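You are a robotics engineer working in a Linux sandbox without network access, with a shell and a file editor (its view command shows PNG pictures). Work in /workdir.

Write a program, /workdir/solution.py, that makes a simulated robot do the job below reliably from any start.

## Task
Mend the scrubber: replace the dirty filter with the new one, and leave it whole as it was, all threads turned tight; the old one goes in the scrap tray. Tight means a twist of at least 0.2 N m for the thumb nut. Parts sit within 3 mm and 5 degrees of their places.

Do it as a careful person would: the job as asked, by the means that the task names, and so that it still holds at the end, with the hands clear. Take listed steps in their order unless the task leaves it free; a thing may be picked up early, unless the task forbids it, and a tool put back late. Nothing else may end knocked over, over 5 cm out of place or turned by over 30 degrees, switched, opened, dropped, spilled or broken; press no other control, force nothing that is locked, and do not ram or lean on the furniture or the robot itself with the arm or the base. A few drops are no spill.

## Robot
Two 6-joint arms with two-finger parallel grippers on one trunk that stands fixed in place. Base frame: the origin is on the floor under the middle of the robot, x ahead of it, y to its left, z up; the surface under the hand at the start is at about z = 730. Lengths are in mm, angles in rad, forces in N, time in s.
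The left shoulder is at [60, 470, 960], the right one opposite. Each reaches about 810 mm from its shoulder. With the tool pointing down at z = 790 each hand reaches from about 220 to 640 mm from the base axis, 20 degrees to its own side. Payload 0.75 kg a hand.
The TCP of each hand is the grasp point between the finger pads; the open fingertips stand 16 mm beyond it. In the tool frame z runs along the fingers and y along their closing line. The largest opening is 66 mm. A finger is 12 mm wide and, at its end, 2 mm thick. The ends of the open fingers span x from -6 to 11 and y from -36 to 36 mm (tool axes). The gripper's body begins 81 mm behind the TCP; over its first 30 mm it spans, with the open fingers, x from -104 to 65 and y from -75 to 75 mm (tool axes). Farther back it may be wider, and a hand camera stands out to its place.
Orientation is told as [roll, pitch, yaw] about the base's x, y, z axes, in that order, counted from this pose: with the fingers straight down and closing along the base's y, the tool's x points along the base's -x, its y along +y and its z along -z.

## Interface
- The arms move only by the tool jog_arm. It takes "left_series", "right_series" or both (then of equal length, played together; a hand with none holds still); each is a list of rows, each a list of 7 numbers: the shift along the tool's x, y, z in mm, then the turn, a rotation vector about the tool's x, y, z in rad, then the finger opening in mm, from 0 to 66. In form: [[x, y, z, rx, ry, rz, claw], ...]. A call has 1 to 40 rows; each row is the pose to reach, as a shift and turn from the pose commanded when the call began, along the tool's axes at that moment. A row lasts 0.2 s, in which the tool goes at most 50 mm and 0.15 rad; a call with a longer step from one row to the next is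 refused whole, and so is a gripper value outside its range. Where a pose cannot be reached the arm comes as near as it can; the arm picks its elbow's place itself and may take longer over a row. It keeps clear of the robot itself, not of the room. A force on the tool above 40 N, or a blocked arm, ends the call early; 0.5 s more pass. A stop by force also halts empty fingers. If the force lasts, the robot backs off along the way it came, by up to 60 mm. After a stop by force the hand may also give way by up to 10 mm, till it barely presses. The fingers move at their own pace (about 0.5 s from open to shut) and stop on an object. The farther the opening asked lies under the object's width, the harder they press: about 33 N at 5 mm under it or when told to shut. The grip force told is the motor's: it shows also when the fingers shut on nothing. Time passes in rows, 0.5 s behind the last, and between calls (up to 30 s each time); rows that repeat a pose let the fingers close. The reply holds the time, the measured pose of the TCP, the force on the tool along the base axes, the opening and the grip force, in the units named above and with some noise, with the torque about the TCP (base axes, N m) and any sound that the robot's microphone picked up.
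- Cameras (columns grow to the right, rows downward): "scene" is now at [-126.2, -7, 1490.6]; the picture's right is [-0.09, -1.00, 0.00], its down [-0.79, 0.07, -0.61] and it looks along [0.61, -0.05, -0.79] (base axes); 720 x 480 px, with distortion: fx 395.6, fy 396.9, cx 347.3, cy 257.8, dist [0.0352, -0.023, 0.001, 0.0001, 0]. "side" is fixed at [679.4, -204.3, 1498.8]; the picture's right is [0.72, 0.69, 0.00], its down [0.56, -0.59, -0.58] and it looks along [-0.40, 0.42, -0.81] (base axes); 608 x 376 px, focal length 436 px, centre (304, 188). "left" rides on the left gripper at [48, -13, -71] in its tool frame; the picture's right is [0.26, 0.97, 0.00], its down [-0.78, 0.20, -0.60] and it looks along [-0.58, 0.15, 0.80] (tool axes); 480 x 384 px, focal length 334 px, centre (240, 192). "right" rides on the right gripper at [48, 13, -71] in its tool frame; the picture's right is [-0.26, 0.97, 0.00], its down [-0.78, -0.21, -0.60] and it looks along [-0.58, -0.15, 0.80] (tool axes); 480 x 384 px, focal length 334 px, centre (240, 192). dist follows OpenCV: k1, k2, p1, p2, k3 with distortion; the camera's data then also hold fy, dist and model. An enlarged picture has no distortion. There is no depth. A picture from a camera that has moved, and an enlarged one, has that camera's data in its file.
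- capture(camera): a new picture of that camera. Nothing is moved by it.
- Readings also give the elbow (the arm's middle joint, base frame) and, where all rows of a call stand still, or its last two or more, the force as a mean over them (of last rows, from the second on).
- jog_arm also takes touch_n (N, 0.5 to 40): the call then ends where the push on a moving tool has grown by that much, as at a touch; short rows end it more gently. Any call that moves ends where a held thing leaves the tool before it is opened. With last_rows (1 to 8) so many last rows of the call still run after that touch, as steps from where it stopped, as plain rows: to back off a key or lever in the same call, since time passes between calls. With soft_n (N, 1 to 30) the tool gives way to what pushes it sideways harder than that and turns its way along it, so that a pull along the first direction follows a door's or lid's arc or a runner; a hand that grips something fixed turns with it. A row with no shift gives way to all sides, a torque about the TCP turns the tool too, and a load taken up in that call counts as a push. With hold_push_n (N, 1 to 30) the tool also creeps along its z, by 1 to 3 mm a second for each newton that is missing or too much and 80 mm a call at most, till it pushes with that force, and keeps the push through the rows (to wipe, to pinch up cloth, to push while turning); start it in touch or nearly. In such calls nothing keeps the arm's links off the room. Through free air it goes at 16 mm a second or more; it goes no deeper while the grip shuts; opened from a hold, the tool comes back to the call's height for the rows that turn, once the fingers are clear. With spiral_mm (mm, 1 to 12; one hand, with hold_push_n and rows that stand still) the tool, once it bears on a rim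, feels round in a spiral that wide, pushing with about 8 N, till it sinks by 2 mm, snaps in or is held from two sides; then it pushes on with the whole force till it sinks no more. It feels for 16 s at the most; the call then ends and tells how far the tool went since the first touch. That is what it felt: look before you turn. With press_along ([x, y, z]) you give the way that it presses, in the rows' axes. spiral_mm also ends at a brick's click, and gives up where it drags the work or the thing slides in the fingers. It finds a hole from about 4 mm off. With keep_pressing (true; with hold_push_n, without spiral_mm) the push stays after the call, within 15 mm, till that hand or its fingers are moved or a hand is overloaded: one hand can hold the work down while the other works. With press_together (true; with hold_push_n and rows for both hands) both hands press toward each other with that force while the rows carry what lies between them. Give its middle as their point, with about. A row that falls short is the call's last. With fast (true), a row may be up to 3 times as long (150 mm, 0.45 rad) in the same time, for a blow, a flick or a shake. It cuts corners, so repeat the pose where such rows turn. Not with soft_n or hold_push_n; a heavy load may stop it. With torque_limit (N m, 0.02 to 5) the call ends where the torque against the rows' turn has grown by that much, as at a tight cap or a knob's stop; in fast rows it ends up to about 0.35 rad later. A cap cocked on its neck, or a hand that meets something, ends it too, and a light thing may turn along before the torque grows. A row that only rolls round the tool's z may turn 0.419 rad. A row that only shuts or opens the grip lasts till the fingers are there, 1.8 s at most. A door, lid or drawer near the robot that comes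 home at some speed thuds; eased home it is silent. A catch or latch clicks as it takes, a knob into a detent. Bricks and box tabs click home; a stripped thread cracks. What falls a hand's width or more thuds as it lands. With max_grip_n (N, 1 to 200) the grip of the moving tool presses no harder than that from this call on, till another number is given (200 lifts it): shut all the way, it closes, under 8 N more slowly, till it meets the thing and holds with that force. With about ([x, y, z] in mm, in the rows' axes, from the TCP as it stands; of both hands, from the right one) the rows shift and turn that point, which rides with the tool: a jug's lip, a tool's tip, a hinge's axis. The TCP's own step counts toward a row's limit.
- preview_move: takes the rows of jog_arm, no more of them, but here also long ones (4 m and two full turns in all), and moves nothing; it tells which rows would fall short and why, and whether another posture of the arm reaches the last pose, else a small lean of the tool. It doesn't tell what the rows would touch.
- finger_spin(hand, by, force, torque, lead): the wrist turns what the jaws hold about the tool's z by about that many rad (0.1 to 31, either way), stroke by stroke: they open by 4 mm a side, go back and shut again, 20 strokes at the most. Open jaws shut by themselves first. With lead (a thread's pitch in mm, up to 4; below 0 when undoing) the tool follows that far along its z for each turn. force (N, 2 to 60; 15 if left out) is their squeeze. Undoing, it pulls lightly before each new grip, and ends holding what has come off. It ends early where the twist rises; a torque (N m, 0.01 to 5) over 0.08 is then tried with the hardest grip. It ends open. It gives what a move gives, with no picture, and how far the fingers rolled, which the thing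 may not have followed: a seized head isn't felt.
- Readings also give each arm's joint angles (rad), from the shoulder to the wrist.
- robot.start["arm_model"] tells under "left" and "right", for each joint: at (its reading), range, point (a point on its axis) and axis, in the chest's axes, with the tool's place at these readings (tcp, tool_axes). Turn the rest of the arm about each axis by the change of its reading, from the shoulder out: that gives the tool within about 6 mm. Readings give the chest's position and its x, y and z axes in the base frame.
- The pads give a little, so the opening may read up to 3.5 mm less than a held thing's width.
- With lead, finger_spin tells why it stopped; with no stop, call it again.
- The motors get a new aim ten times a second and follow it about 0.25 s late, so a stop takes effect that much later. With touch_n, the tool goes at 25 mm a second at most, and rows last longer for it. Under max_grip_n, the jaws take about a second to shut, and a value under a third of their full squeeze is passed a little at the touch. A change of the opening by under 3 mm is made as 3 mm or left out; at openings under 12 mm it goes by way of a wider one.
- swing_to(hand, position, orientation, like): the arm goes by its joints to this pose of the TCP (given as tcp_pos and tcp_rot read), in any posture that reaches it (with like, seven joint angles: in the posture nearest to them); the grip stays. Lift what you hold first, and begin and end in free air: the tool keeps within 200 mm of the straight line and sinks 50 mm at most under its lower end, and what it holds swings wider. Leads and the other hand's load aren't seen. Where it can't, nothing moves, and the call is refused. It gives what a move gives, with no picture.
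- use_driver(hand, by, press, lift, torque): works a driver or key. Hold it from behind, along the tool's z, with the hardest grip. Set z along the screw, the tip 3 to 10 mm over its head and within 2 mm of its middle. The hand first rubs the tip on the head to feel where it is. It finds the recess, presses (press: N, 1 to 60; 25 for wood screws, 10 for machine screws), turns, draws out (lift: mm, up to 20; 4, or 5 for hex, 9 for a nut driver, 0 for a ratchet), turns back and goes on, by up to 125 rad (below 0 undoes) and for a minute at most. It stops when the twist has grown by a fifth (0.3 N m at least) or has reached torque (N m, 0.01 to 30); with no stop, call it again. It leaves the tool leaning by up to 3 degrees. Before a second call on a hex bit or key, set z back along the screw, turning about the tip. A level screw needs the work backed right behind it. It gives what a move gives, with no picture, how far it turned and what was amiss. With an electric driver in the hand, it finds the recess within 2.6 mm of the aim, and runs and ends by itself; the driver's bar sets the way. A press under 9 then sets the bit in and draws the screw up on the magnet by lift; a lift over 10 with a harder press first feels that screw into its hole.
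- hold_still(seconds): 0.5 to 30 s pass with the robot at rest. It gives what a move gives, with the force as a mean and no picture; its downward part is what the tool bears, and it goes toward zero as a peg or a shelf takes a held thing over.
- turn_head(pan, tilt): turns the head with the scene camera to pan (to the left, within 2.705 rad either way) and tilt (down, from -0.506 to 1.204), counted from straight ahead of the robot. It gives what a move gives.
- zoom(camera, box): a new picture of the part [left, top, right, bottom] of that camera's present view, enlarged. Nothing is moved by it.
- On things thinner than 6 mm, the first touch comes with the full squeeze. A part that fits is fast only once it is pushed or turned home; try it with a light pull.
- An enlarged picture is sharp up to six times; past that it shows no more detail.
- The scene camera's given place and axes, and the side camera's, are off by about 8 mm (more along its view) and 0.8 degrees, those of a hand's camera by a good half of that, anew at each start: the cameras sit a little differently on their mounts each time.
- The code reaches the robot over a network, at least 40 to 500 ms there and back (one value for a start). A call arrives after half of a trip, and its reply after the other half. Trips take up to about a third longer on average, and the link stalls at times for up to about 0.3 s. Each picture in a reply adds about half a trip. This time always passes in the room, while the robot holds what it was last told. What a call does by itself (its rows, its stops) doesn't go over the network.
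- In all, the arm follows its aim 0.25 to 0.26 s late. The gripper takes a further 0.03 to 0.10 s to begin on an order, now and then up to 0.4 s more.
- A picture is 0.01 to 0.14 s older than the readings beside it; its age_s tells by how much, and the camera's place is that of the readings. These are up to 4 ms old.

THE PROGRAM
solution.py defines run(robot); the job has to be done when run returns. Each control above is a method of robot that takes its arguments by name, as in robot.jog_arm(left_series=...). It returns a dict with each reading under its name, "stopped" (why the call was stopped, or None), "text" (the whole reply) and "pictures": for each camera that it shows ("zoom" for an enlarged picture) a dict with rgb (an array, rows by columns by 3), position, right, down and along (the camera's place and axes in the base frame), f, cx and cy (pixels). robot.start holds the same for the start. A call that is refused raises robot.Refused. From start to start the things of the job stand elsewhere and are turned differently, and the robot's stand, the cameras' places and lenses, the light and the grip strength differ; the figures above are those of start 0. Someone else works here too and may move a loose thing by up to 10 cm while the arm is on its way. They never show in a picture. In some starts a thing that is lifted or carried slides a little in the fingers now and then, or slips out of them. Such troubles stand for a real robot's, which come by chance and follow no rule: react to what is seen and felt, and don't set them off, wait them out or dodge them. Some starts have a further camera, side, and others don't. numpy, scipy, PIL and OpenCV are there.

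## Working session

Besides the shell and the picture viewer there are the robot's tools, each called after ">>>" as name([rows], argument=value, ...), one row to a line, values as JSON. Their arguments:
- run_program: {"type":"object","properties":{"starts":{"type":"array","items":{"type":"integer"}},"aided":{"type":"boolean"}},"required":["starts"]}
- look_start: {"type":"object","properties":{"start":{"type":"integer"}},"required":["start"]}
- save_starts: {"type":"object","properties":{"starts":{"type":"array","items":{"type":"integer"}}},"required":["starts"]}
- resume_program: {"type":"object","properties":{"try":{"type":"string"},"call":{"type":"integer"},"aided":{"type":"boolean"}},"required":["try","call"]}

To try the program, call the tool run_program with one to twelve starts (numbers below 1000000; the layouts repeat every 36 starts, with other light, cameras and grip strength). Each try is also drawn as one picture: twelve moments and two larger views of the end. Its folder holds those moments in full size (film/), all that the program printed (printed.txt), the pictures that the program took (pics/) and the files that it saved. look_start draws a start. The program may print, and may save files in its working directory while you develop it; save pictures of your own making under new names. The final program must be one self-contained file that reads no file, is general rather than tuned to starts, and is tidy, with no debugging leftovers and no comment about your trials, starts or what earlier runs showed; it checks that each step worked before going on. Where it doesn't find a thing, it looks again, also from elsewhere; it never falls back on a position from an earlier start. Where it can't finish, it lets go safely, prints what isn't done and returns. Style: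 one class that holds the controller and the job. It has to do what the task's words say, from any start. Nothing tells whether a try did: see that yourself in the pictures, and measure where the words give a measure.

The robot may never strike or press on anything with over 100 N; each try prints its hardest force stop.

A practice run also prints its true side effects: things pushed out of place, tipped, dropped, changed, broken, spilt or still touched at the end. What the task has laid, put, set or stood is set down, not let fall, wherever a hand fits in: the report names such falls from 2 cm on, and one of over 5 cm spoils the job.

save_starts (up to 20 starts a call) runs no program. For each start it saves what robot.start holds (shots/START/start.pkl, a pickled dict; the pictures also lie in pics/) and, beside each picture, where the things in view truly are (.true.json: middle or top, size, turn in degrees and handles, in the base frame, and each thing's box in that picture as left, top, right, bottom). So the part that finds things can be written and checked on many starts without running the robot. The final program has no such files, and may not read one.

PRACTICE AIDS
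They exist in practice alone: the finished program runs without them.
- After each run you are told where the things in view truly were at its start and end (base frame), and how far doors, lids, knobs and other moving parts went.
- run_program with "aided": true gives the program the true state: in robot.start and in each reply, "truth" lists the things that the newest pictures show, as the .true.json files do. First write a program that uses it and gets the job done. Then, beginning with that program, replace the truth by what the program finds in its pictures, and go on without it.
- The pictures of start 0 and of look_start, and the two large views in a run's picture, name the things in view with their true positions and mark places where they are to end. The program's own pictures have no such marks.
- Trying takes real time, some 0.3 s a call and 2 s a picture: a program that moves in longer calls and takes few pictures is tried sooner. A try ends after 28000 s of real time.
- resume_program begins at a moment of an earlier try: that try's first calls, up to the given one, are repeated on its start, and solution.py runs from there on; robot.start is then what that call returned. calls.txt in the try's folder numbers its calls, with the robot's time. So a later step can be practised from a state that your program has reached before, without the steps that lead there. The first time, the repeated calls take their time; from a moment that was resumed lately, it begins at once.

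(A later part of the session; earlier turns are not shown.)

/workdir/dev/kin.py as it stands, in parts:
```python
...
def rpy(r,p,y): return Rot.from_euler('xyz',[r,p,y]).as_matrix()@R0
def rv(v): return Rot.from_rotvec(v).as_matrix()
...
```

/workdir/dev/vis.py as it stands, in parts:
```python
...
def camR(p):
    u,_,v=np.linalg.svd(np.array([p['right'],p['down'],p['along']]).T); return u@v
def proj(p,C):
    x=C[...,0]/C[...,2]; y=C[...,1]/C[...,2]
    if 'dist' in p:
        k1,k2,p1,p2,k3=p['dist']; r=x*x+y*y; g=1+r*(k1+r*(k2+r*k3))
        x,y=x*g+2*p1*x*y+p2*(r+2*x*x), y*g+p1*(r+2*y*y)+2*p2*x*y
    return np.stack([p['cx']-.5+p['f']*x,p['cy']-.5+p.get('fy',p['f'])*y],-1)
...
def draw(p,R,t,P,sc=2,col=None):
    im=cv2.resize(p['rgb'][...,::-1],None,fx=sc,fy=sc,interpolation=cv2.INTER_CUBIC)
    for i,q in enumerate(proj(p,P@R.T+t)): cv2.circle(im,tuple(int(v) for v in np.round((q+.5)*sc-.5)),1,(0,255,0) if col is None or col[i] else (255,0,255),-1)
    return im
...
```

View /tmp/a.png

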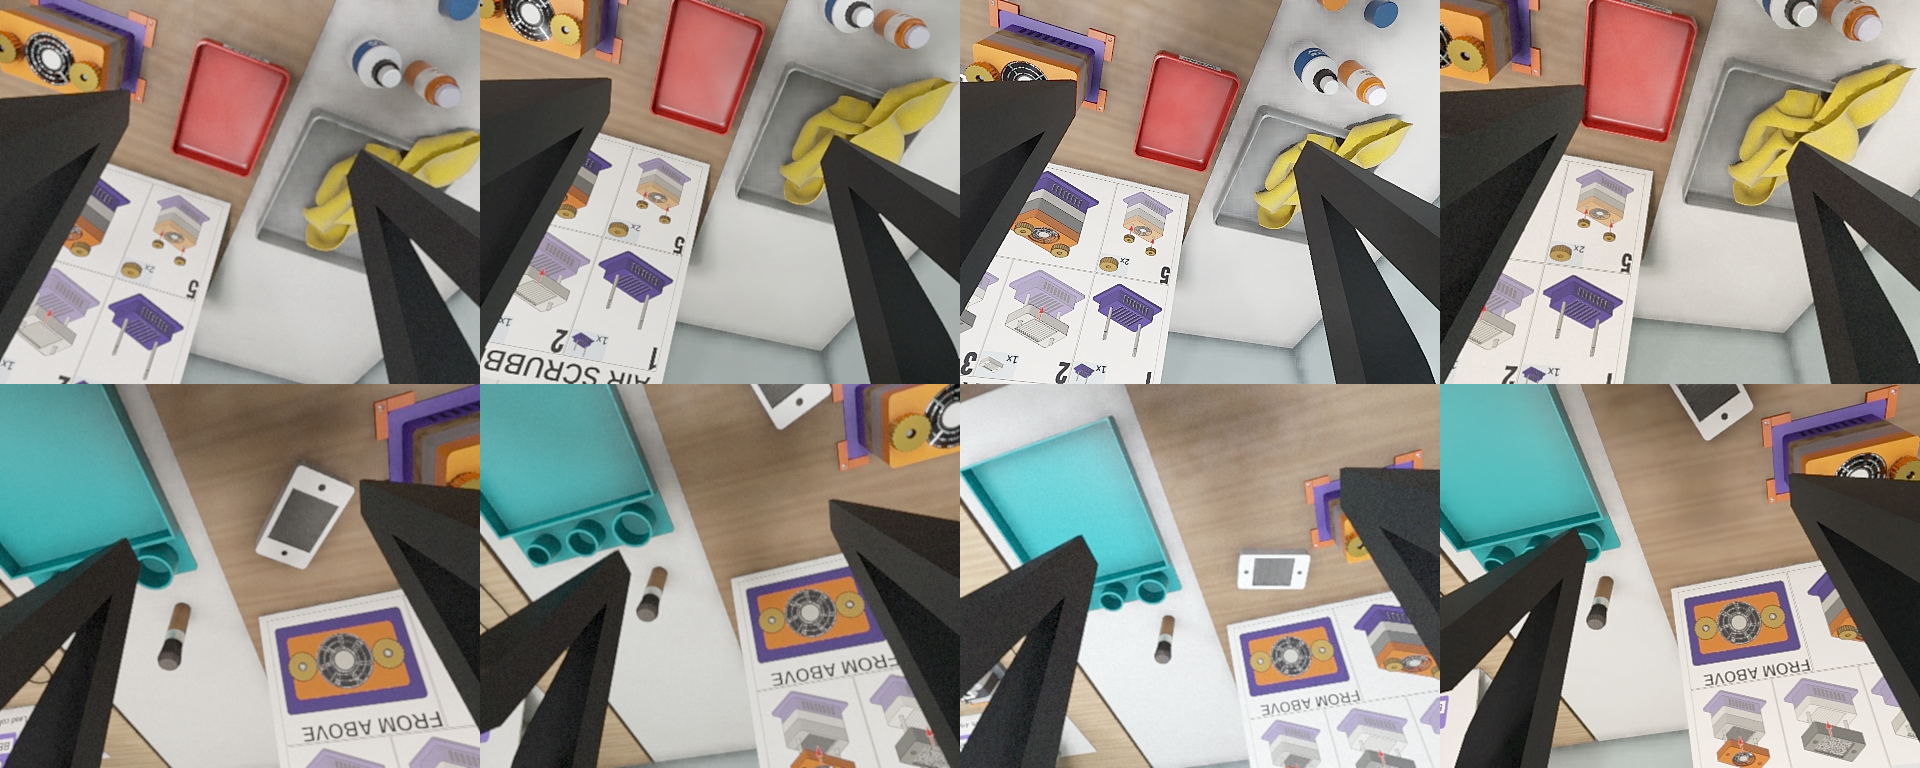

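View /tmp/b.png

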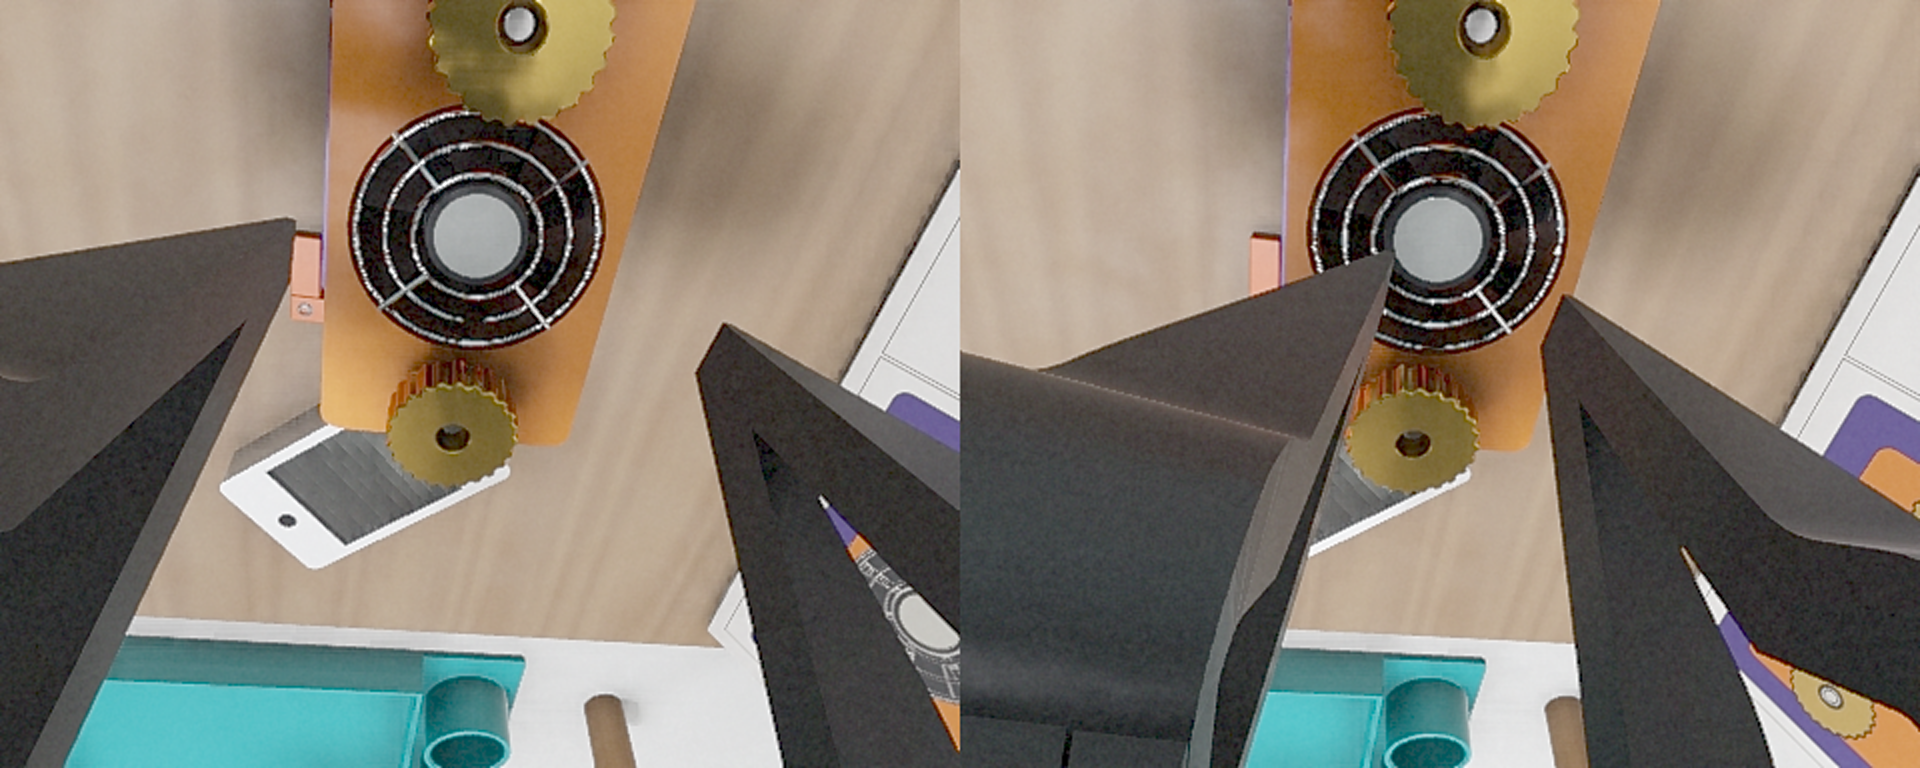

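```bash
cd /workdir/dev; cat > fing.py <<'EOF'
import pickle
from vis import *
from scipy.optimize import least_squares
np.set_printoptions(precision=3,suppress=True,linewidth=200)
D=[]
def nominal(r,p,h):
    Rt=rpy(*r[h+'_tcp_rot']); return Rt.T@camR(p), Rt.T@(p['position']-r[h+'_tcp_pos'])
N={'left':[],'right':[]}
for i in range(36):
    s=pickle.load(open(f'../shots/{i}/start.pkl','rb'))
    for h in N: N[h].append(nominal(s,s['pictures'][h],h)); D.append((h,[(66.,s['pictures'][h])]))
NOM={h:(Rot.from_matrix([n[0] for n in N[h]]).mean().as_matrix(),np.mean([n[1] for n in N[h]],0)) for h in N}
print(NOM, np.std([n[1] for n in N['left']],0))
log=pickle.load(open('../runs/004_start0/log.pkl','rb'))
caps=[r['pictures']['left'] for n,k,r in log if n=='capture']
D[0][1].extend(zip((66,54.1,40.1,25.8),caps[-6:-2])); D[0][1].append((66,caps[0]))
def model(m,gap):
    xa,xb,za,zb,th,k1,k2,my,ky=m; P=[];T=[];S=[]
    for sg in(-1,1):
        def seg(a,b,n,o):
            a=np.array(a)*[1,sg,1];b=np.array(b)*[1,sg,1]
            for t in np.linspace(.12,.9,n): P.append(a+(b-a)*t); T.append((b-a)/np.linalg.norm(b-a)*sg)
        g=gap/2
        seg((xb,g,zb),(xa,g,za),8,1)
        seg((xb-k1*30,g+ky*30,zb-30),(xb,g,zb),16,1)
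        seg((xa,g+th,za),(xa+k2*16,g+th+my*16,za-16),14,1)
    return np.array(P),np.array(T)
def cam(h,x):
    R=(rv(x[3:]/100)@NOM[h][0]).T; return R,-R@(NOM[h][1]+x[:3])
def meas(p,R,t,P,T,L):
    img=cv2.GaussianBlur(np.sqrt(p['rgb'].astype(np.float32).mean(2)),(0,0),.7)
    C=P@R.T+t; u=proj(p,C); tg=proj(p,C+0.1*T@R.T)-u; tg/=np.linalg.norm(tg,axis=1)[:,None]; n=np.c_[tg[:,1],-tg[:,0]]
    s=np.arange(-L-1,L+1.01,0.5); g=(u[:,None]+s[None,:,None]*n[:,None]).astype(np.float32)
    pr=cv2.remap(img,g[...,0],g[...,1],cv2.INTER_LINEAR,borderMode=cv2.BORDER_REPLICATE)
    gr=(pr[:,2:]-pr[:,:-2])*SG*(np.minimum(pr[:,2:],pr[:,:-2])<11); sc=s[1:-1]
    k=np.argmax((gr*np.exp(-.5*(sc/L)**2))[:,1:-1],1)+1; i=np.arange(len(k))
    a,b,c=gr[i,k-1],gr[i,k],gr[i,k+1]; d=sc[k]+.25*np.clip((a-c)/np.minimum(a-2*b+c,-1e-6),-2,2)
    return u+d[:,None]*n,(b>.8)&(u[:,0]>3)&(u[:,0]<476)&(u[:,1]<380)
SG=1
m=np.array([6,-6,16,16,2,.1,.4,.3,0.])
X=np.zeros((len(D),6))
def res(m,x,h,obs):
    o=[]
    for gap,p,q,ok in obs:
        P,T=model(m,gap); R,t=cam(h,x); C=P@R.T+t; u=proj(p,C); tg=proj(p,C+0.1*T@R.T)-u; tg/=np.linalg.norm(tg,axis=1)[:,None]
        o.append(((q-u)*np.c_[tg[:,1],-tg[:,0]]).sum(1)*ok)
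    return np.concatenate(o)
P,T=model(m,66); h,L=D[0]; R,t=cam(h,X[0]); u=proj(L[0][1],P@R.T+t); tg=proj(L[0][1],(P+.1*T)@R.T+t)-u
SG=-1 if tg[0,0]*0+tg[0,1]<0 else 1
for L in (45,35,25,15,10,6,4,3,2,2,2):
    A=np.zeros((9,9));b=np.zeros(9);st=[];allr=[]
    for i,(h,pl) in enumerate(D):
        obs=[(g,p)+meas(p,*cam(h,X[i]),*model(m,g),L) for g,p in pl]
        r=res(m,X[i],h,obs); Jm=np.array([(res(m+1e-4*e,X[i],h,obs)-r)/1e-4 for e in np.eye(9)]).T; Jx=np.array([(res(m,X[i]+1e-4*e,h,obs)-r)/1e-4 for e in np.eye(6)]).T
        sg=max(.3,L/3); w=1/(1+(r/sg)**2)/sg**2; Pr=np.diag(1/np.array([3,3,3,.6,.6,.6])**2)
        Hxx=Jx.T@(Jx*w[:,None])+Pr; Hxm=Jx.T@(Jm*w[:,None]); gx=Jx.T@(w*r)+Pr@X[i]; Hi=np.linalg.inv(Hxx)
        A+=Jm.T@(Jm*w[:,None])-Hxm.T@Hi@Hxm; b+=Jm.T@(w*r)-Hxm.T@Hi@gx; st.append((Hi,Hxm,gx)); allr.append(r)
    dm=-np.linalg.solve(A+np.diag([1,1,1,1,1,10,10,10,1e6])*.3,b); m+=dm
    for i,(Hi,Hxm,gx) in enumerate(st): X[i]-=Hi@(gx+Hxm@dm)
    print(L,m,np.median(abs(np.concatenate(allr))))
print(X.std(0),X[0::2].mean(0),X[1::2].mean(0),X[0],np.sqrt(np.diag(np.linalg.inv(A+np.diag([0]*8+[1e6])))),np.sqrt(np.diag(st[5][0])))
ims=[draw(p,*cam(D[i][0],X[i]),model(m,g)[0],1) for i,j in[(0,0),(0,2),(0,4),(1,0),(4,0),(5,0),(6,0),(7,0)] for g,p in [D[i][1][j]]]
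cv2.imwrite('/tmp/a.png',np.vstack([np.hstack(ims[r*4:r*4+4]) for r in range(2)]))
EOF
python3 fing.py
```

```text
{'left': (array([[ 0.256, -0.776, -0.577],
       [ 0.967,  0.206,  0.153],
       [ 0.   , -0.597,  0.803]]), array([ 48.053, -12.73 , -71.314])), 'right': (array([[-0.256, -0.776, -0.577],
       [ 0.967, -0.205, -0.153],
       [-0.   , -0.597,  0.803]]), array([ 48.048,  12.763, -70.406]))} [0.422 0.281 0.412]
45 [ 7.258 -2.783 18.129 13.485  1.766  0.166  0.303  0.167  0.   ] 10.230751112103441
35 [ 7.785 -1.956 18.253 15.729  1.585  0.174  0.282  0.22   0.001] 1.995504987193274
25 [ 8.271 -1.745 17.387 16.881  0.997  0.171  0.263  0.28   0.003] 1.1520911604166146
15 [ 8.488 -1.642 17.012 16.953  0.657  0.181  0.246  0.327  0.007] 0.8552114516496647
10 [ 8.634 -1.585 16.87  16.932  0.317  0.196  0.234  0.358  0.013] 0.5669746436178646
6 [ 8.765 -1.567 16.867 16.924 -0.072  0.217  0.225  0.374  0.024] 0.40709168836473975
4 [ 8.781 -1.578 16.866 16.936 -0.152  0.241  0.219  0.389  0.036] 0.28203710913658064
3 [ 8.688 -1.596 16.84  16.928  0.168  0.264  0.215  0.402  0.049] 0.19320153445004723
2 [ 8.453 -1.612 16.816 16.912  0.958  0.288  0.214  0.397  0.062] 0.15498431026935755
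2 [ 8.316 -1.62  16.775 16.87   1.419  0.306  0.214  0.395  0.072] 0.1271469295024681
2 [ 8.255 -1.629 16.74  16.837  1.643  0.318  0.21   0.405  0.078] 0.11586797982454095
[3.533 2.451 4.345 0.511 0.262 0.466] [ 1.106 -0.409 -0.317  0.37  -0.037 -0.167] [-1.101 -0.573  0.322 -0.116  0.033  0.111] [ 2.971 -4.861 -1.573  0.085  0.308  0.066] [0.365 0.36  0.357 0.358 0.195 0.002 0.005 0.015 0.001] [0.361 0.522 0.308 0.399 0.463 0.277]
```

View /tmp/a.png

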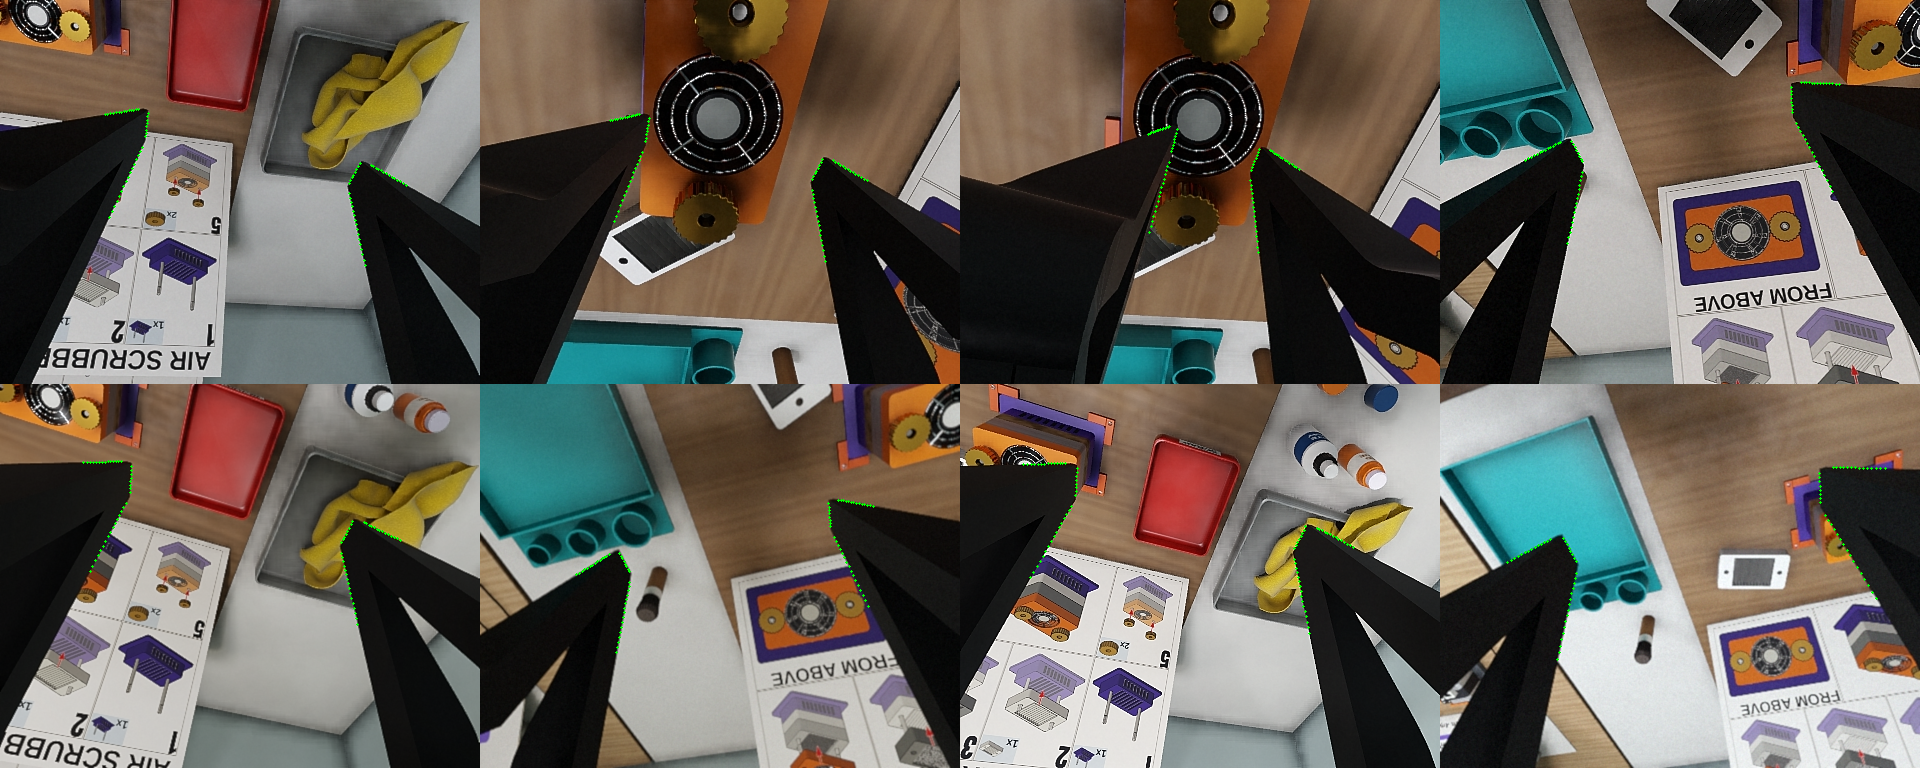

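```bash
cd /workdir/dev; sed -i 's/10,10,10,1e6/10,10,10,10/; s/for L in (45,35,25,15,10,6,4,3,2,2,2)/for L in (45,35,25,15,10,10,8,8,6,6,6,4,4,4,3,3,3,2,2,2,2,2,2)/; s/m=np.array(\[6,-6,16,16,2,.1,.4,.3,0.\])/m=np.array([8,-2,16,16,2,.3,.2,.4,0.1])/; s/\[3,3,3,.6,.6,.6\]/[3.5,3.5,3.5,.6,.6,.6]/' fing.py; cat >> fing.py <<'EOF'
ns=[]
for n,k,r in log:
    if 'left_tcp_pos' in r: last=r
    if 'left' in r['pictures']: a=nominal(last,r['pictures']['left'],'left'); ns.append(np.r_[a[1],lg(a[0]@NOM['left'][0].T)*1e3])
print(np.array(ns)[:8]); print(np.array([n[1] for n in N['left']])[:8]); print(X[:12])
EOF
python3 fing.py | tail -36
```

```text
3 [ 8.027 -1.647 16.661 16.718  2.391  0.347  0.204  0.424  0.093] 0.12177434563637107
2 [ 8.053 -1.644 16.664 16.716  2.296  0.345  0.205  0.421  0.093] 0.11665530875325275
2 [ 8.091 -1.641 16.656 16.719  2.182  0.343  0.204  0.424  0.092] 0.10963758081197264
2 [ 8.079 -1.637 16.665 16.713  2.212  0.344  0.205  0.421  0.092] 0.11015514656900342
2 [ 8.077 -1.641 16.662 16.713  2.22   0.343  0.206  0.419  0.092] 0.11003298312425666
2 [ 8.069 -1.638 16.664 16.713  2.243  0.344  0.206  0.418  0.092] 0.10988961160182378
2 [ 8.076 -1.641 16.665 16.714  2.219  0.343  0.206  0.42   0.092] 0.1091191172599863
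[3.575 2.473 4.471 0.449 0.26  0.404] [ 1.105 -0.632 -0.371  0.147 -0.026 -0.161] [-1.105 -0.38   0.371  0.092  0.026  0.077] [ 3.091 -5.302 -1.48  -0.335  0.166  0.003] [0.423 0.418 0.415 0.416 0.2   0.002 0.005 0.015 0.001] [0.364 0.537 0.311 0.412 0.466 0.279]
[[ 47.576 -12.294 -71.557  -0.634  -0.642   0.574]
 [ 47.807 -12.651 -71.571   0.276   0.2    -0.215]
 [ 47.793 -12.348 -71.329  -0.944   0.357  -1.295]
 [ 47.709 -13.253 -71.874   0.593  -0.392  -0.053]
 [ 47.716 -13.285 -71.174  -0.283  -1.072  -0.485]
 [ 47.413 -12.88  -71.326  -0.199   0.301  -0.029]
 [ 47.689 -12.89  -71.443   0.934  -0.143  -0.767]
 [ 47.633 -12.924 -71.454  -0.337  -0.274  -1.138]]
[[ 47.576 -12.294 -71.557]
 [ 48.101 -12.586 -71.503]
 [ 49.437 -12.806 -70.649]
 [ 48.575 -12.808 -71.707]
 [ 48.042 -12.502 -71.16 ]
 [ 47.644 -12.953 -71.341]
 [ 48.384 -12.762 -71.377]
 [ 46.811 -12.024 -69.193]]
[[ 3.091 -5.302 -1.48  -0.335  0.166  0.003]
 [-2.047 -0.579 -4.095  0.703 -0.244 -0.001]
 [-2.256 -0.222  2.537  0.537 -0.395 -0.137]
 [-1.233 -1.367  3.007  0.134  0.053  0.009]
 [-3.932 -0.494 -3.057 -0.935  0.066 -0.122]
 [ 6.649  0.822 -3.218  0.464  0.35   0.369]
 [-3.246  2.869  0.401 -0.294 -0.292 -0.667]
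 [-6.311 -3.653  9.804  0.412  0.595  1.057]
 [-1.655 -1.993 -5.03   0.825 -0.262 -0.006]
 [ 0.303 -1.497 -6.495 -0.323  0.152 -0.341]
 [ 0.924  4.047 -2.699 -0.03  -0.346 -0.248]
 [-6.767 -3.464  0.846  0.384 -0.132  0.555]]
```

```bash
cd /workdir/dev; cat > see.py <<'EOF'
import cv2
import numpy as np
from scipy.spatial.transform import Rotation

UP = np.array([0.0, 0.0, 1.0])


def turn(vector):
    return Rotation.from_rotvec(vector).as_matrix()


def turn_of(matrix):
    return Rotation.from_matrix(matrix).as_rotvec()


def frame(rotation=np.eye(3), position=(0, 0, 0)):
    pose = np.eye(4)
    pose[:3, :3], pose[:3, 3] = rotation, position
    return pose


def apply(pose, points):
    return np.asarray(points) @ pose[:3, :3].T + pose[:3, 3]


inv = np.linalg.inv


def camera_of(picture):
    axes = np.array([picture['right'], picture['down'], picture['along']]).T
    return frame(Rotation.from_matrix(axes).as_matrix(), picture['position'])


def pixels(picture, points):
    """Pixel indices of points given in the camera's frame."""
    flat = points[..., :2] / np.maximum(points[..., 2:], 1.0)
    return flat * picture['f'] + (picture['cx'] - 0.5, picture['cy'] - 0.5)


def ring(x, a, b, r, z, step=2.0):
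    """Points and tangents round a level, rounded rectangle of half sides a, b (a circle if a = b = r)."""
    rows = []
    for k in range(4):
        u, v = (b, a) if k % 2 else (a, b)
        n, m = int(2 * (v - r) / step), max(int(1.6 * r / step), 4 if r == a else 2)
        side = [(u, (v - r) * ((2 * i + 1) / n - 1), 0, 1) for i in range(n)]
        bend = [(u - r + r * np.cos(t), v - r + r * np.sin(t), -np.sin(t), np.cos(t))
                for t in (np.arange(m) + 0.5) * np.pi / 2 / m]
        rows += [((px + 1j * py) * 1j ** k + x, (tx + 1j * ty) * 1j ** k) for px, py, tx, ty in side + bend]
    p, t = np.array(rows).T
    return np.c_[p.real, p.imag, np.full(len(p), z), t.real, t.imag, np.zeros(len(p))]


def hidden(solids, points, eye):
    """Which points lie behind one of the solids as seen from the eye."""
    ray = eye - points
    ray /= np.linalg.norm(ray, axis=1)[:, None]
    q = points[:, None] + np.r_[0.6, 1.2, 2:30:1.5, 30:120:3][:, None] * ray[:, None]
    out = np.zeros(len(points), bool)
    for x, a, b, r, z0, z1 in solids:
        d = np.hypot(np.maximum(abs(q[..., 0] - x) - a + r, 0), np.maximum(abs(q[..., 1]) - b + r, 0))
        out |= ((d < r - 0.1) & (q[..., 2] > z0 - 0.01) & (q[..., 2] < z1 - 0.01)).any(1)
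    return out


def outline(shape, eye):
    """The edges of a shape that show from the eye: rows of a point and its tangent."""
    levels = {s[:4] + (z,) for s in shape['solids'] for z in s[4:]} | set(shape['marks'])
    parts = [ring(*level) for level in sorted(levels)]
    for x, a, b, r, z0, z1 in shape['solids']:
        rim = ring(x, a, b, r, z0, 0.25)
        facing = (eye[0] - rim[:, 0]) * rim[:, 4] - (eye[1] - rim[:, 1]) * rim[:, 3] > 0
        for p in rim[facing != np.roll(facing, 1)]:
            parts += [[[p[0], p[1], z, 0, 0, 1]] for z in np.arange(z0 + 1, z1 - 0.5, 2)]
    edges = np.vstack(parts)
    return edges[~hidden(shape['solids'], edges[:, :3], eye)]


def in_view(picture, uv, margin=3):
    """Which pixels lie in the picture and are not masked."""
    h, w = picture['rgb'].shape[:2]
    inside = (uv[..., 0] > margin) & (uv[..., 0] < w - 1 - margin) & (uv[..., 1] > margin) & (uv[..., 1] < h - 1 - margin)
    if 'mask' in picture:
        inside &= ~picture['mask'][np.clip(uv[..., 1], 0, h - 1).astype(int), np.clip(uv[..., 0], 0, w - 1).astype(int)]
    return inside


def edge_gaps(picture, pose, edges, reach):
    """How far the picture's edges lie from the drawn ones, and how that changes with the pose."""
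    if 'soft' not in picture:
        picture['soft'] = cv2.GaussianBlur(picture['rgb'].astype(np.float32), (0, 0), 0.7)
    points = apply(pose, edges[:, :3])
    uv = pixels(picture, points)
    along = pixels(picture, points + 0.1 * edges[:, 3:] @ pose[:3, :3].T) - uv
    along /= np.linalg.norm(along, axis=1)[:, None] + 1e-9
    normal = along[:, ::-1] * (1, -1)
    steps = np.arange(-reach - 1.5, reach + 1.6, 0.5)
    line = uv[:, None] + steps[:, None] * normal[:, None]
    profile = sum(cv2.remap(picture['soft'], (line + k * along[:, None]).astype(np.float32), None, cv2.INTER_LINEAR,
                            borderMode=cv2.BORDER_REPLICATE) for k in (-1.2, 0, 1.2)) / 3
    slope, steps = np.linalg.norm(profile[:, 2:] - profile[:, :-2], axis=2), steps[1:-1]
    a, b, c = slope[:, :-2], slope[:, 1:-1], slope[:, 2:]
    merit = np.sqrt(b) * np.exp(-0.5 * (steps[1:-1] / (0.8 * reach)) ** 2) * ((b >= a) & (b >= c))
    i, k = np.arange(len(uv)), merit.argmax(1)
    a, b, c = a[i, k], b[i, k], c[i, k]
    gap = steps[k + 1] + 0.25 * (a - c) / np.minimum(a - 2 * b + c, -1e-6)
    seen = in_view(picture, uv)
    weight = seen * (merit[i, k] > 0) * np.clip((b - 2.5) / 6, 0, 1)
    grad = np.c_[normal, -(normal * points[:, :2]).sum(1) / points[:, 2]] * picture['f'] / points[:, 2:]
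    return np.where(weight > 0, gap, 0), weight, np.c_[grad, np.cross(points - pose[:3, 3], grad)], seen


def refine(picture, pose, edges, reaches=(6, 4, 3, 2, 2, 1.5), guess=None, doubt=(20, 0.2)):
    """Fits a pose (in the camera's frame) to the picture's edges; gives it with the share of edges that fit."""
    guess = pose if guess is None else guess
    stiff = np.repeat(1 / np.square(doubt), 3)
    for reach in reaches:
        gap, weight, slope, seen = edge_gaps(picture, pose, edges, reach)
        off = np.r_[pose[:3, 3] - guess[:3, 3], turn_of(pose[:3, :3] @ guess[:3, :3].T)]
        step, noise = np.zeros(6), max(0.45, reach / 3.5)
        for _ in range(6):
            w = weight / (1 + ((gap - slope @ step) / (1.5 * noise)) ** 2) ** 2 / (2 * noise) ** 2
            step = np.linalg.solve(slope.T @ (slope * w[:, None]) + np.diag(stiff), slope.T @ (w * gap) - stiff * off)
        pose = frame(turn(step[3:]) @ pose[:3, :3], pose[:3, 3] + step[:3])
    good = weight * np.exp(-((gap - slope @ step) / 0.8) ** 2)
    return pose, good.sum() / max(seen.sum(), 0.3 * len(seen)), good


def edge_field(picture, blur):
    """Local edge direction as a doubled angle, nearly independent of contrast."""
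    if 'field' not in picture:
        image = cv2.GaussianBlur(np.sqrt(picture['rgb'].astype(np.float32) + 10), (0, 0), 1.0)
        g = cv2.Sobel(image, -1, 1, 0) + 1j * cv2.Sobel(image, -1, 0, 1)
        field = (g * g).sum(2) / ((abs(g) ** 2).sum(2) + 6.0)
        if 'mask' in picture:
            field[picture['mask']] = 0
        picture['field'] = np.dstack([field.real, field.imag]).astype(np.float32)
    return cv2.GaussianBlur(picture['field'], (0, 0), blur)


def rate(picture, field, rotations, positions, edges):
    """How well the edges agree with the picture for each of many poses (camera's frame)."""
    scores = []
    points, tangents = edges[:, :3].T.astype(np.float32), edges[:, 3:].T.astype(np.float32)
    for i in range(0, len(positions), 4000):
        turned = rotations[i:i + 4000].astype(np.float32)
        p, t = turned @ points + positions[i:i + 4000, :, None].astype(np.float32), turned @ tangents
        x, y = p[:, 0] / p[:, 2], p[:, 1] / p[:, 2]
        dx, dy = t[:, 0] - x * t[:, 2], t[:, 1] - y * t[:, 2]
        seen = cv2.remap(field, x * picture['f'] + (picture['cx'] - 0.5), y * picture['f'] + (picture['cy'] - 0.5), cv2.INTER_LINEAR)
        scores.append(((seen[..., 0] * (dy * dy - dx * dx) - seen[..., 1] * 2 * dx * dy) / (dx * dx + dy * dy + 1e-6)).mean(1))
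    return np.concatenate(scores)


def anneal(picture, pose, edges, spread, count=1200, seed=0):
    """Random search round a pose; spread holds the doubts along and about the thing's own axes."""
    rng, spread = np.random.default_rng(seed), np.array(spread, float)
    scale = picture['f'] / np.linalg.norm(pose[:3, 3])
    edges = edges[::max(1, len(edges) // 130)]
    offsets = rng.normal(size=(3 * count, 6)) * spread
    jitter = max(spread[:3].max() * scale / 2.5, 2.5)
    share = 0.4
    while True:
        rotations, positions = pose[:3, :3] @ turn(offsets[:, 3:]), apply(pose, offsets[:, :3])
        score = rate(picture, edge_field(picture, jitter), rotations, positions, edges)
        score -= 0.006 * score.max() * np.square(offsets / spread).sum(1)
        best = np.argsort(-score)[:count // 15]
        if jitter < 1.5:
            return [frame(rotations[i], positions[i]) for i in best[:12:4]]
        kept = offsets[rng.choice(best, count)]
        offsets = kept + 0.35 * (offsets[rng.choice(best, count)] - offsets[rng.choice(best, count)]) + rng.normal(size=(count, 6)) * spread * share * 0.3
        jitter, share = jitter * 0.8, share * 0.8


def locate(picture, pose, shape, spread, doubt=(20, 0.2)):
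    edges = outline(shape, inv(pose)[:3, 3])
    fits = []
    for start in [pose] + anneal(picture, pose, edges, spread):
        fits.append(refine(picture, start, outline(shape, inv(start)[:3, 3]), guess=pose, doubt=doubt))
    best = max(fits, key=lambda fit: fit[1])[0]
    return refine(picture, best, outline(shape, inv(best)[:3, 3]), (3, 2, 1.5), guess=pose, doubt=doubt)
EOF
cat > dbg.py <<'EOF'
from see import *
import pickle
np.set_printoptions(precision=2,suppress=True,linewidth=200)
def draw(p,pose,edges,good=None,sc=1,im=None,gam=0.7):
    if im is None: im=cv2.resize(np.uint8(255*(p['rgb'][...,::-1]/255.)**gam),None,fx=sc,fy=sc,interpolation=cv2.INTER_CUBIC)
    for i,q in enumerate(pixels(p,apply(pose,edges[:,:3]))):
        if abs(q).max()<5000: cv2.circle(im,tuple(int(v) for v in np.round((q+.5)*sc-.5)),1,(0,255,0) if good is None or len(good)!=len(edges) or good[i]>.5 else (255,0,255),-1)
    return im
def rectify(p,pose,z=0,s=8,a=56,b=36,gam=0.7):
    X,Y=np.meshgrid(np.arange(-a,a,1/s),np.arange(b,-b,-1/s))
    u=pixels(p,apply(pose,np.stack([X,Y,z+0*X],-1))).astype(np.float32)
    return np.uint8(255*(cv2.remap(np.ascontiguousarray(p['rgb'][...,::-1]),u,None,cv2.INTER_CUBIC)/255.)**gam)
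def sheet(ims,cols=4,name='/tmp/a.png',size=None):
    size=size or ims[0].shape[1::-1]
    ims=[cv2.resize(i,size,interpolation=cv2.INTER_AREA) for i in ims]; ims+=[ims[0]*0]*(-len(ims)%cols)
    cv2.imwrite(name,np.vstack([np.hstack(ims[r:r+cols]) for r in range(0,len(ims),cols)]))
EOF
cat > an3.py <<'EOF'
import sys,time
from dbg import *
log=pickle.load(open(sys.argv[1],'rb'))
W=frame(turn([0,0,-np.pi/2]),[380,85,823.])
S={'solids':[(0,56,38,4,-84,-80),(0,46,27,4,-80,-56),(0,46,27,4,-56,-38),(0,46,27,4,-38,-16),(0,46,27,4,-16,0),(-36,12.7,12.7,12.7,4,13),(36,12.7,12.7,12.7,4,13)],
   'marks':[(0,23,23,23,0),(0,8,8,8,-1),(-36,3.3,3.3,3.3,13),(36,3.3,3.3,3.3,13)]}
from kin import rpy
TC=frame(np.array([[ 0.256, -0.776, -0.577],[ 0.967,  0.206,  0.153],[ 0.   , -0.597,  0.803]]),[48,-12.8,-71]); TC[:3,:3]=Rotation.from_matrix(TC[:3,:3]).as_matrix()
TC2=frame(turn(np.array([-.335,.166,0])/100)@TC[:3,:3],TC[:3,3]+[3.09,-5.3,-1.48-.7])
E=turn(np.radians([2.7,-1.8,-5.5])); e=np.array([4,-4,1.]); ims=[]
for n,k,r in log[1:]:
    if 'left_tcp_pos' in r: last=r
    if n=='capture' and last['left_finger_gap']>20:
        p=r['pictures']['left']; T=camera_of(p)@inv(TC)
        G=inv(frame(E@T[:3,:3],T[:3,3]+e)@TC2)@W; t0=time.time()
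        pose,q,good=locate(p,G,S,[5,5,3,.03,.03,.03])
        Tt=W@inv(pose)@inv(TC2)
        print('%.2f %.1fs'%(q,time.time()-t0),T[:3,3],'%5.2f'%last['left_tcp_rot'][2],'E',np.degrees(turn_of(Tt[:3,:3]@T[:3,:3].T)),'e',Tt[:3,3]-T[:3,3])
        ims.append(draw(p,pose,outline(S,inv(pose)[:3,3]),good))
sheet(ims[:16:2])
EOF
python3 an3.py ../runs/004_start0/log.pkl
```

```text
0.68 0.3s [381.77  84.15 950.56]  0.00 E [ 2.9  -2.22 -4.92] e [ 2.03  0.37 -0.5 ]
0.69 0.3s [379.16  83.88 878.62] -0.00 E [ 2.99 -1.83 -5.58] e [ 1.83 -0.9  -0.34]
0.78 0.3s [380.68  86.72 950.88]  1.58 E [ 2.93 -2.01 -4.92] e [ 2.09  0.27 -1.2 ]
0.67 0.3s [380.34  85.15 897.83]  1.57 E [ 2.96 -4.05 -5.45] e [-1.08 -0.35 -0.17]
0.67 0.3s [379.76  85.66 862.71]  1.56 E [ 2.65 -1.77 -5.7 ] e [ 1.74 -0.45 -0.7 ]
0.73 0.2s [379.82  54.11 866.34]  1.57 E [ 2.75 -2.11 -5.53] e [ 1.65 -0.98 -0.2 ]
0.62 0.3s [349.54  85.17 866.47]  1.57 E [ 2.44 -1.93 -5.8 ] e [ 2.22 -0.37 -0.71]
0.62 0.2s [380.32 116.1  864.62]  1.57 E [ 2.55 -2.36 -5.85] e [ 1.36 -0.29 -0.75]
0.65 0.3s [380.45  85.78 866.16]  1.57 E [ 3.21 -2.28 -5.73] e [ 1.29 -1.77 -0.43]
0.67 0.3s [378.59  85.24 872.54]  0.79 E [ 2.52 -0.86 -5.77] e [ 2.78 -0.53 -0.55]
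0.68 0.2s [380.33  85.56 881.57] -0.80 E [ 3.2  -1.94 -5.54] e [ 2.   -1.11 -0.62]
0.66 0.2s [380.56  85.16 882.14] -1.58 E [ 2.75 -0.18 -5.67] e [ 3.79 -0.87 -0.15]
0.67 0.2s [381.82  84.73 870.19] -1.57 E [ 2.76 -0.82 -5.75] e [ 2.66 -1.46 -0.18]
0.68 0.2s [380.26 116.27 865.04] -1.57 E [ 3.03 -1.96 -5.81] e [ 1.8  -0.79 -0.29]
0.71 0.3s [319.85  86.68 901.79] -1.57 E [ 2.87 -2.2  -5.59] e [ 3.14 -0.98  0.05]
0.63 0.3s [382.41  83.12 866.21] -1.57 E [ 2.97 -2.13 -5.59] e [ 1.54 -1.39 -0.34]
0.57 0.3s [381.75  81.92 863.24] -1.57 E [ 3.05 -2.05 -5.44] e [ 1.64 -0.68  0.04]
0.63 0.3s [381.53  82.04 862.92] -1.57 E [ 2.83 -2.13 -5.62] e [ 1.74 -1.47 -0.27]
0.62 0.2s [381.72  81.94 862.11] -1.57 E [ 2.85 -1.52 -5.66] e [ 2.   -1.42 -0.23]
0.58 0.3s [381.64  81.89 861.74] -1.57 E [ 2.84 -1.53 -5.61] e [ 1.96 -0.26 -0.22]
0.55 0.3s [381.54  81.99 861.34] -1.57 E [ 2.21 -1.59 -5.77] e [1.85 0.31 0.16]
```

View /tmp/a.png

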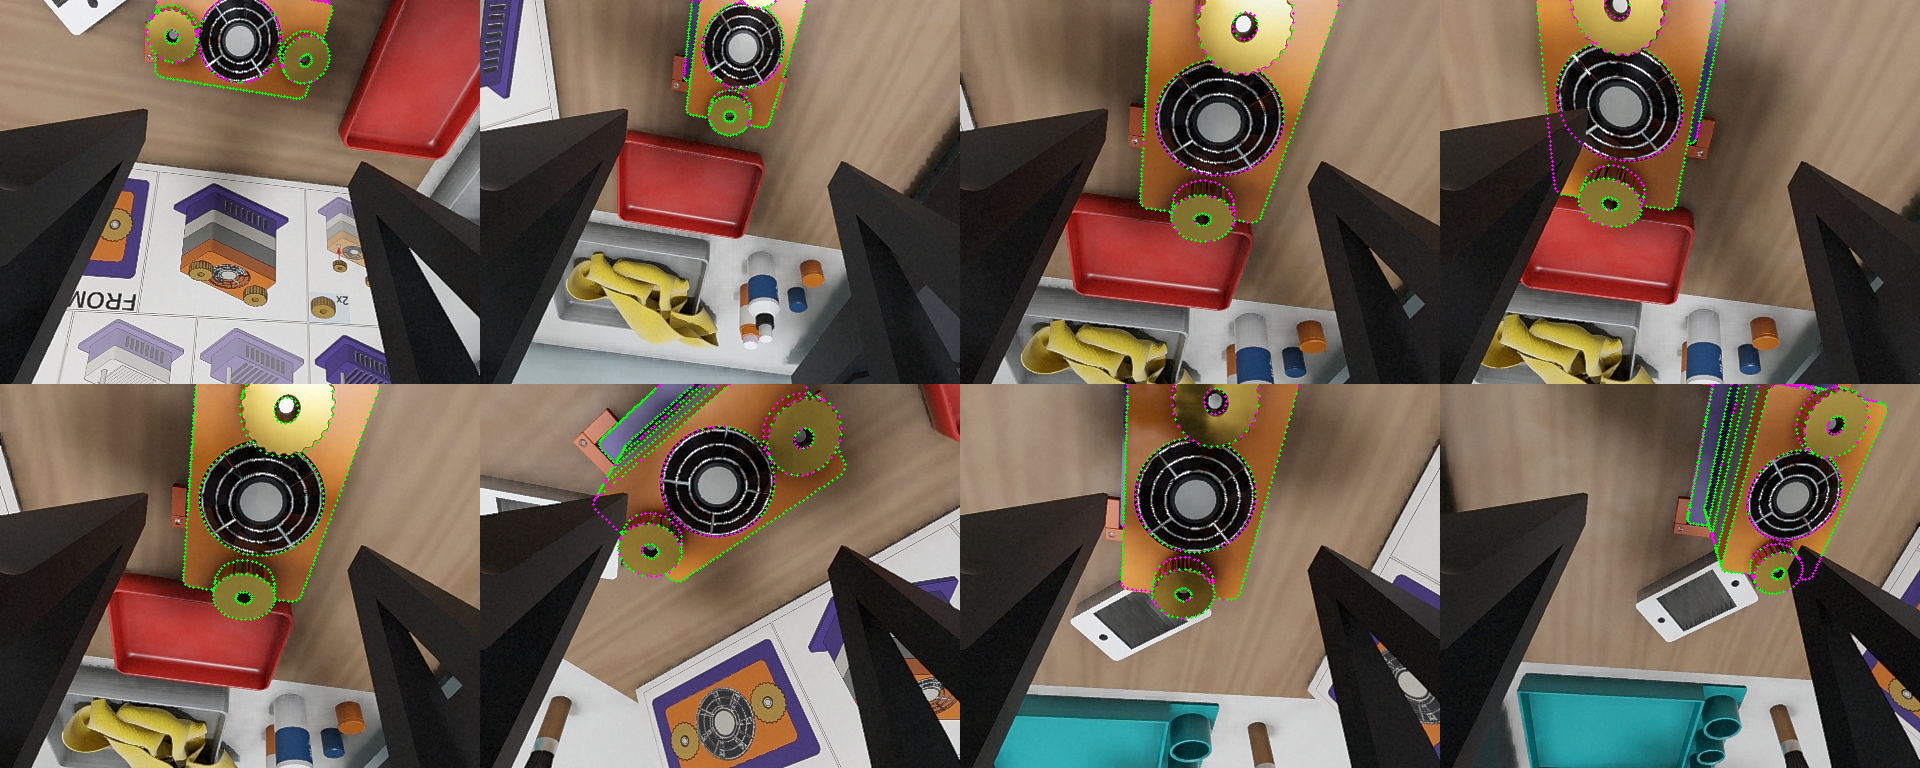

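```bash
cd /workdir/dev; cat > ctl.py <<'EOF'


DOWN = np.diag([-1.0, 1.0, -1.0])
JOINTS = [0, 1, 3, 4, 5, 6]


def level(yaw, position=(0, 0, 0)):
    return frame(turn([0, 0, yaw]), position)


def shift(x=0.0, y=0.0, z=0.0):
    return frame(position=(x, y, z))


def hanging(yaw, position):
    return frame(turn([0, 0, yaw]) @ DOWN, position)


def misfit(goal, pose):
    """Shift and turn, in base axes, that lead from the pose to the goal."""
    return np.r_[goal[:3, 3] - pose[:3, 3], turn_of(goal[:3, :3] @ pose[:3, :3].T)]


def between(a, b, share):
    step = misfit(b, a) * share
    return frame(turn(step[3:]) @ a[:3, :3], a[:3, 3] + step[:3])


class Job:
    def __init__(self, robot):
        self.robot, self.reply, self.arms = robot, robot.start, {}
        self.log = [('start', {}, robot.start)]
        self.truth = robot.start.get('truth')
        chest = np.array([0, 0, 960.])
        for hand, side in (('left', 1), ('right', -1)):
            model = robot.start['arm_model'][hand]
            axes = np.array(model['axis'])[JOINTS]
            self.arms[hand] = arm = SimpleNamespace(
                at=np.array(model['at'])[JOINTS], limits=np.array(model['range'])[JOINTS],
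                points=np.array(model['point'])[JOINTS] + chest, axes=axes / np.linalg.norm(axes, axis=1)[:, None],
                home=frame(Rotation.from_matrix(np.array(model['tool_axes']).T).as_matrix(), model['tcp'] + chest),
                bias=np.zeros(6), play=np.array([3, 20, 7, 1.5, 3.5, 5]) * 1e-3, state=np.zeros(6), gap=66.0)
            arm.q = arm.at.copy()

    def call(self, name, **arguments):
        reply = getattr(self.robot, name)(**arguments)
        self.log.append((name, arguments, reply))
        self.truth = reply.get('truth', self.truth)
        if reply.get('stopped'): print('STOP', name, reply['stopped'])
        if 'left_tcp_pos' in reply:
            self.reply = reply
            for hand, arm in self.arms.items():
                read = frame(Rotation.from_euler('xyz', reply[hand + '_tcp_rot']).as_matrix() @ DOWN, reply[hand + '_tcp_pos'])
                angles = np.array(reply[hand + '_joint angles'])[JOINTS]
                pose, slope = self.forward(hand, angles)
                weight = np.repeat([1 / 0.2, 1 / 0.001], 3)
                slope = slope * weight[:, None]
                arm.q = angles + np.linalg.solve(slope.T @ slope + np.eye(6) / 0.001 ** 2, slope.T @ (misfit(read, pose) * weight))
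                arm.fkerr = misfit(read, pose)
        return reply

    def forward(self, hand, q):
        """The tool's pose at these joint angles, and its slope with each of them."""
        arm, chain, lines = self.arms[hand], np.eye(4), []
        for point, axis, rotation in zip(arm.points, arm.axes, turn(arm.axes * (q - arm.at)[:, None])):
            lines.append((apply(chain, point), chain[:3, :3] @ axis))
            chain = chain @ frame(rotation, point - rotation @ point)
        pose = chain @ arm.home
        points, axes = np.array(lines).transpose(1, 0, 2)
        return pose, np.c_[np.cross(axes, pose[:3, 3] - points), axes].T

    def inverse(self, hand, goal, q):
        """Joint angles near q that come nearest to the goal, and how far off they leave it."""
        arm, weight = self.arms[hand], np.repeat([1.0, 100.0], 3)
        low, high = arm.limits[:, 0] + 0.08, arm.limits[:, 1] - 0.08
        low[2] = 0.16
        for _ in range(40):
            pose, slope = self.forward(hand, q)
            error, slope = misfit(goal, pose) * weight, slope * weight[:, None]
            step = np.linalg.solve(slope.T @ slope + np.eye(6), slope.T @ error)
            blocked = (q + step < low) | (q + step > high)
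            if blocked.any():
                fixed = (np.clip(q + step, low, high) - q) * blocked
                free = slope * ~blocked
                step = fixed + np.linalg.solve(free.T @ free + np.eye(6), free.T @ (error - slope @ fixed))
            q = q + step * min(1, 0.3 / (abs(step).max() + 1e-9))
            if abs(step).max() < 2e-5:
                break
        return q, np.linalg.norm(error)

    def tool(self, hand):
        arm = self.arms[hand]
        return self.forward(hand, arm.q + arm.bias)[0]

    def move(self, hand, goal, gap=None, pace=22.0, rest=1, **options):
        """Straight move; each joint is led by its friction's share so that the tool keeps to the line."""
        arm, start = self.arms[hand], self.tool(hand)
        arm.gap = arm.gap if gap is None else gap
        way = misfit(goal, start)
        count = int(np.clip(np.ceil(max(np.linalg.norm(way[:3]) / pace, np.linalg.norm(way[3:]) / 0.1)), 1, 36))
        before, state = arm.q, arm.state.copy()
        q, origin, rows = arm.q, inv(self.forward(hand, arm.q + arm.state * arm.play)[0]), []
        mark = q.copy()
        for i in range(1, count + 1):
            q = self.inverse(hand, between(start, goal, i / count), q + arm.bias)[0] - arm.bias
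            moved = abs(q - mark) > DEAD
            state, mark = np.where(moved, np.sign(q - mark), state), np.where(moved, q, mark)
            aim = origin @ self.forward(hand, q + state * arm.play)[0]
            rows.append([*aim[:3, 3], *turn_of(aim[:3, :3]), arm.gap])
        rows = np.round(rows + rows[-1:] * rest, 4).tolist()
        reply = self.call('jog_arm', **{hand + '_series': rows}, **options)
        short, went = q - arm.q, arm.q - before
        self.log.append(('mv', dict(hand=hand, s0=arm.state.copy(), s1=state, want=q - before, short=short, play=arm.play.copy(), q=q), {}))
        if not reply['stopped']:
            flipped = (state * arm.state < -0.5) & (state * went > 0.004)
            change = np.where(flipped, 0.25 * state * short, 0)
            sliding = state * went > 0.003
            arm.state = np.where(sliding, state, np.clip(state + short / arm.play, -1, 1))
            arm.play = np.clip(arm.play + change, 0.001, 0.04)
        return reply

DEAD = np.array([0.4, 0.8, 0.8, 1.0, 1.0, 2.0]) * 1e-3
EOF
cat > e2.py <<'EOF'
import pickle
np.set_printoptions(precision=1,suppress=True,linewidth=200)
def run(robot):
    j=Job(robot)
    c=np.array([t for t in j.truth if t['name']=='air scrubber base'][0]['centre'])
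    rs=np.random.RandomState(0)
    try:
        j.move('right',hanging(0,[330,-300,1000]))
        j.move('left',hanging(1.57,[c[0],c[1],950]))
        for k in range(16):
            s=[20,20,3,1][k%4]
            if k%4==0: base=np.array([c[0],c[1]+[0,-30,30,0][k//4],890])
            g=hanging(1.57,base+rs.randn(3)*[s/3,s/3,s/2])
            for it in range(3):
                r=j.move('left',g); m=j.log[-1][1]; e=misfit(g,j.tool('left'))
                print(k,it,'err',e[:3],e[3:]*1e3,'want',m['want']*1e3,'short',m['short']*1e3,m['s1'],'fk',j.arms['left'].fkerr[:3])
        print(j.arms['left'].play*1e3)
    finally: pickle.dump(j.log,open('log.pkl','wb'))
EOF
(echo "from types import SimpleNamespace"; cat see.py ctl.py e2.py) > ../solution.py
```

```text
(no output)
```

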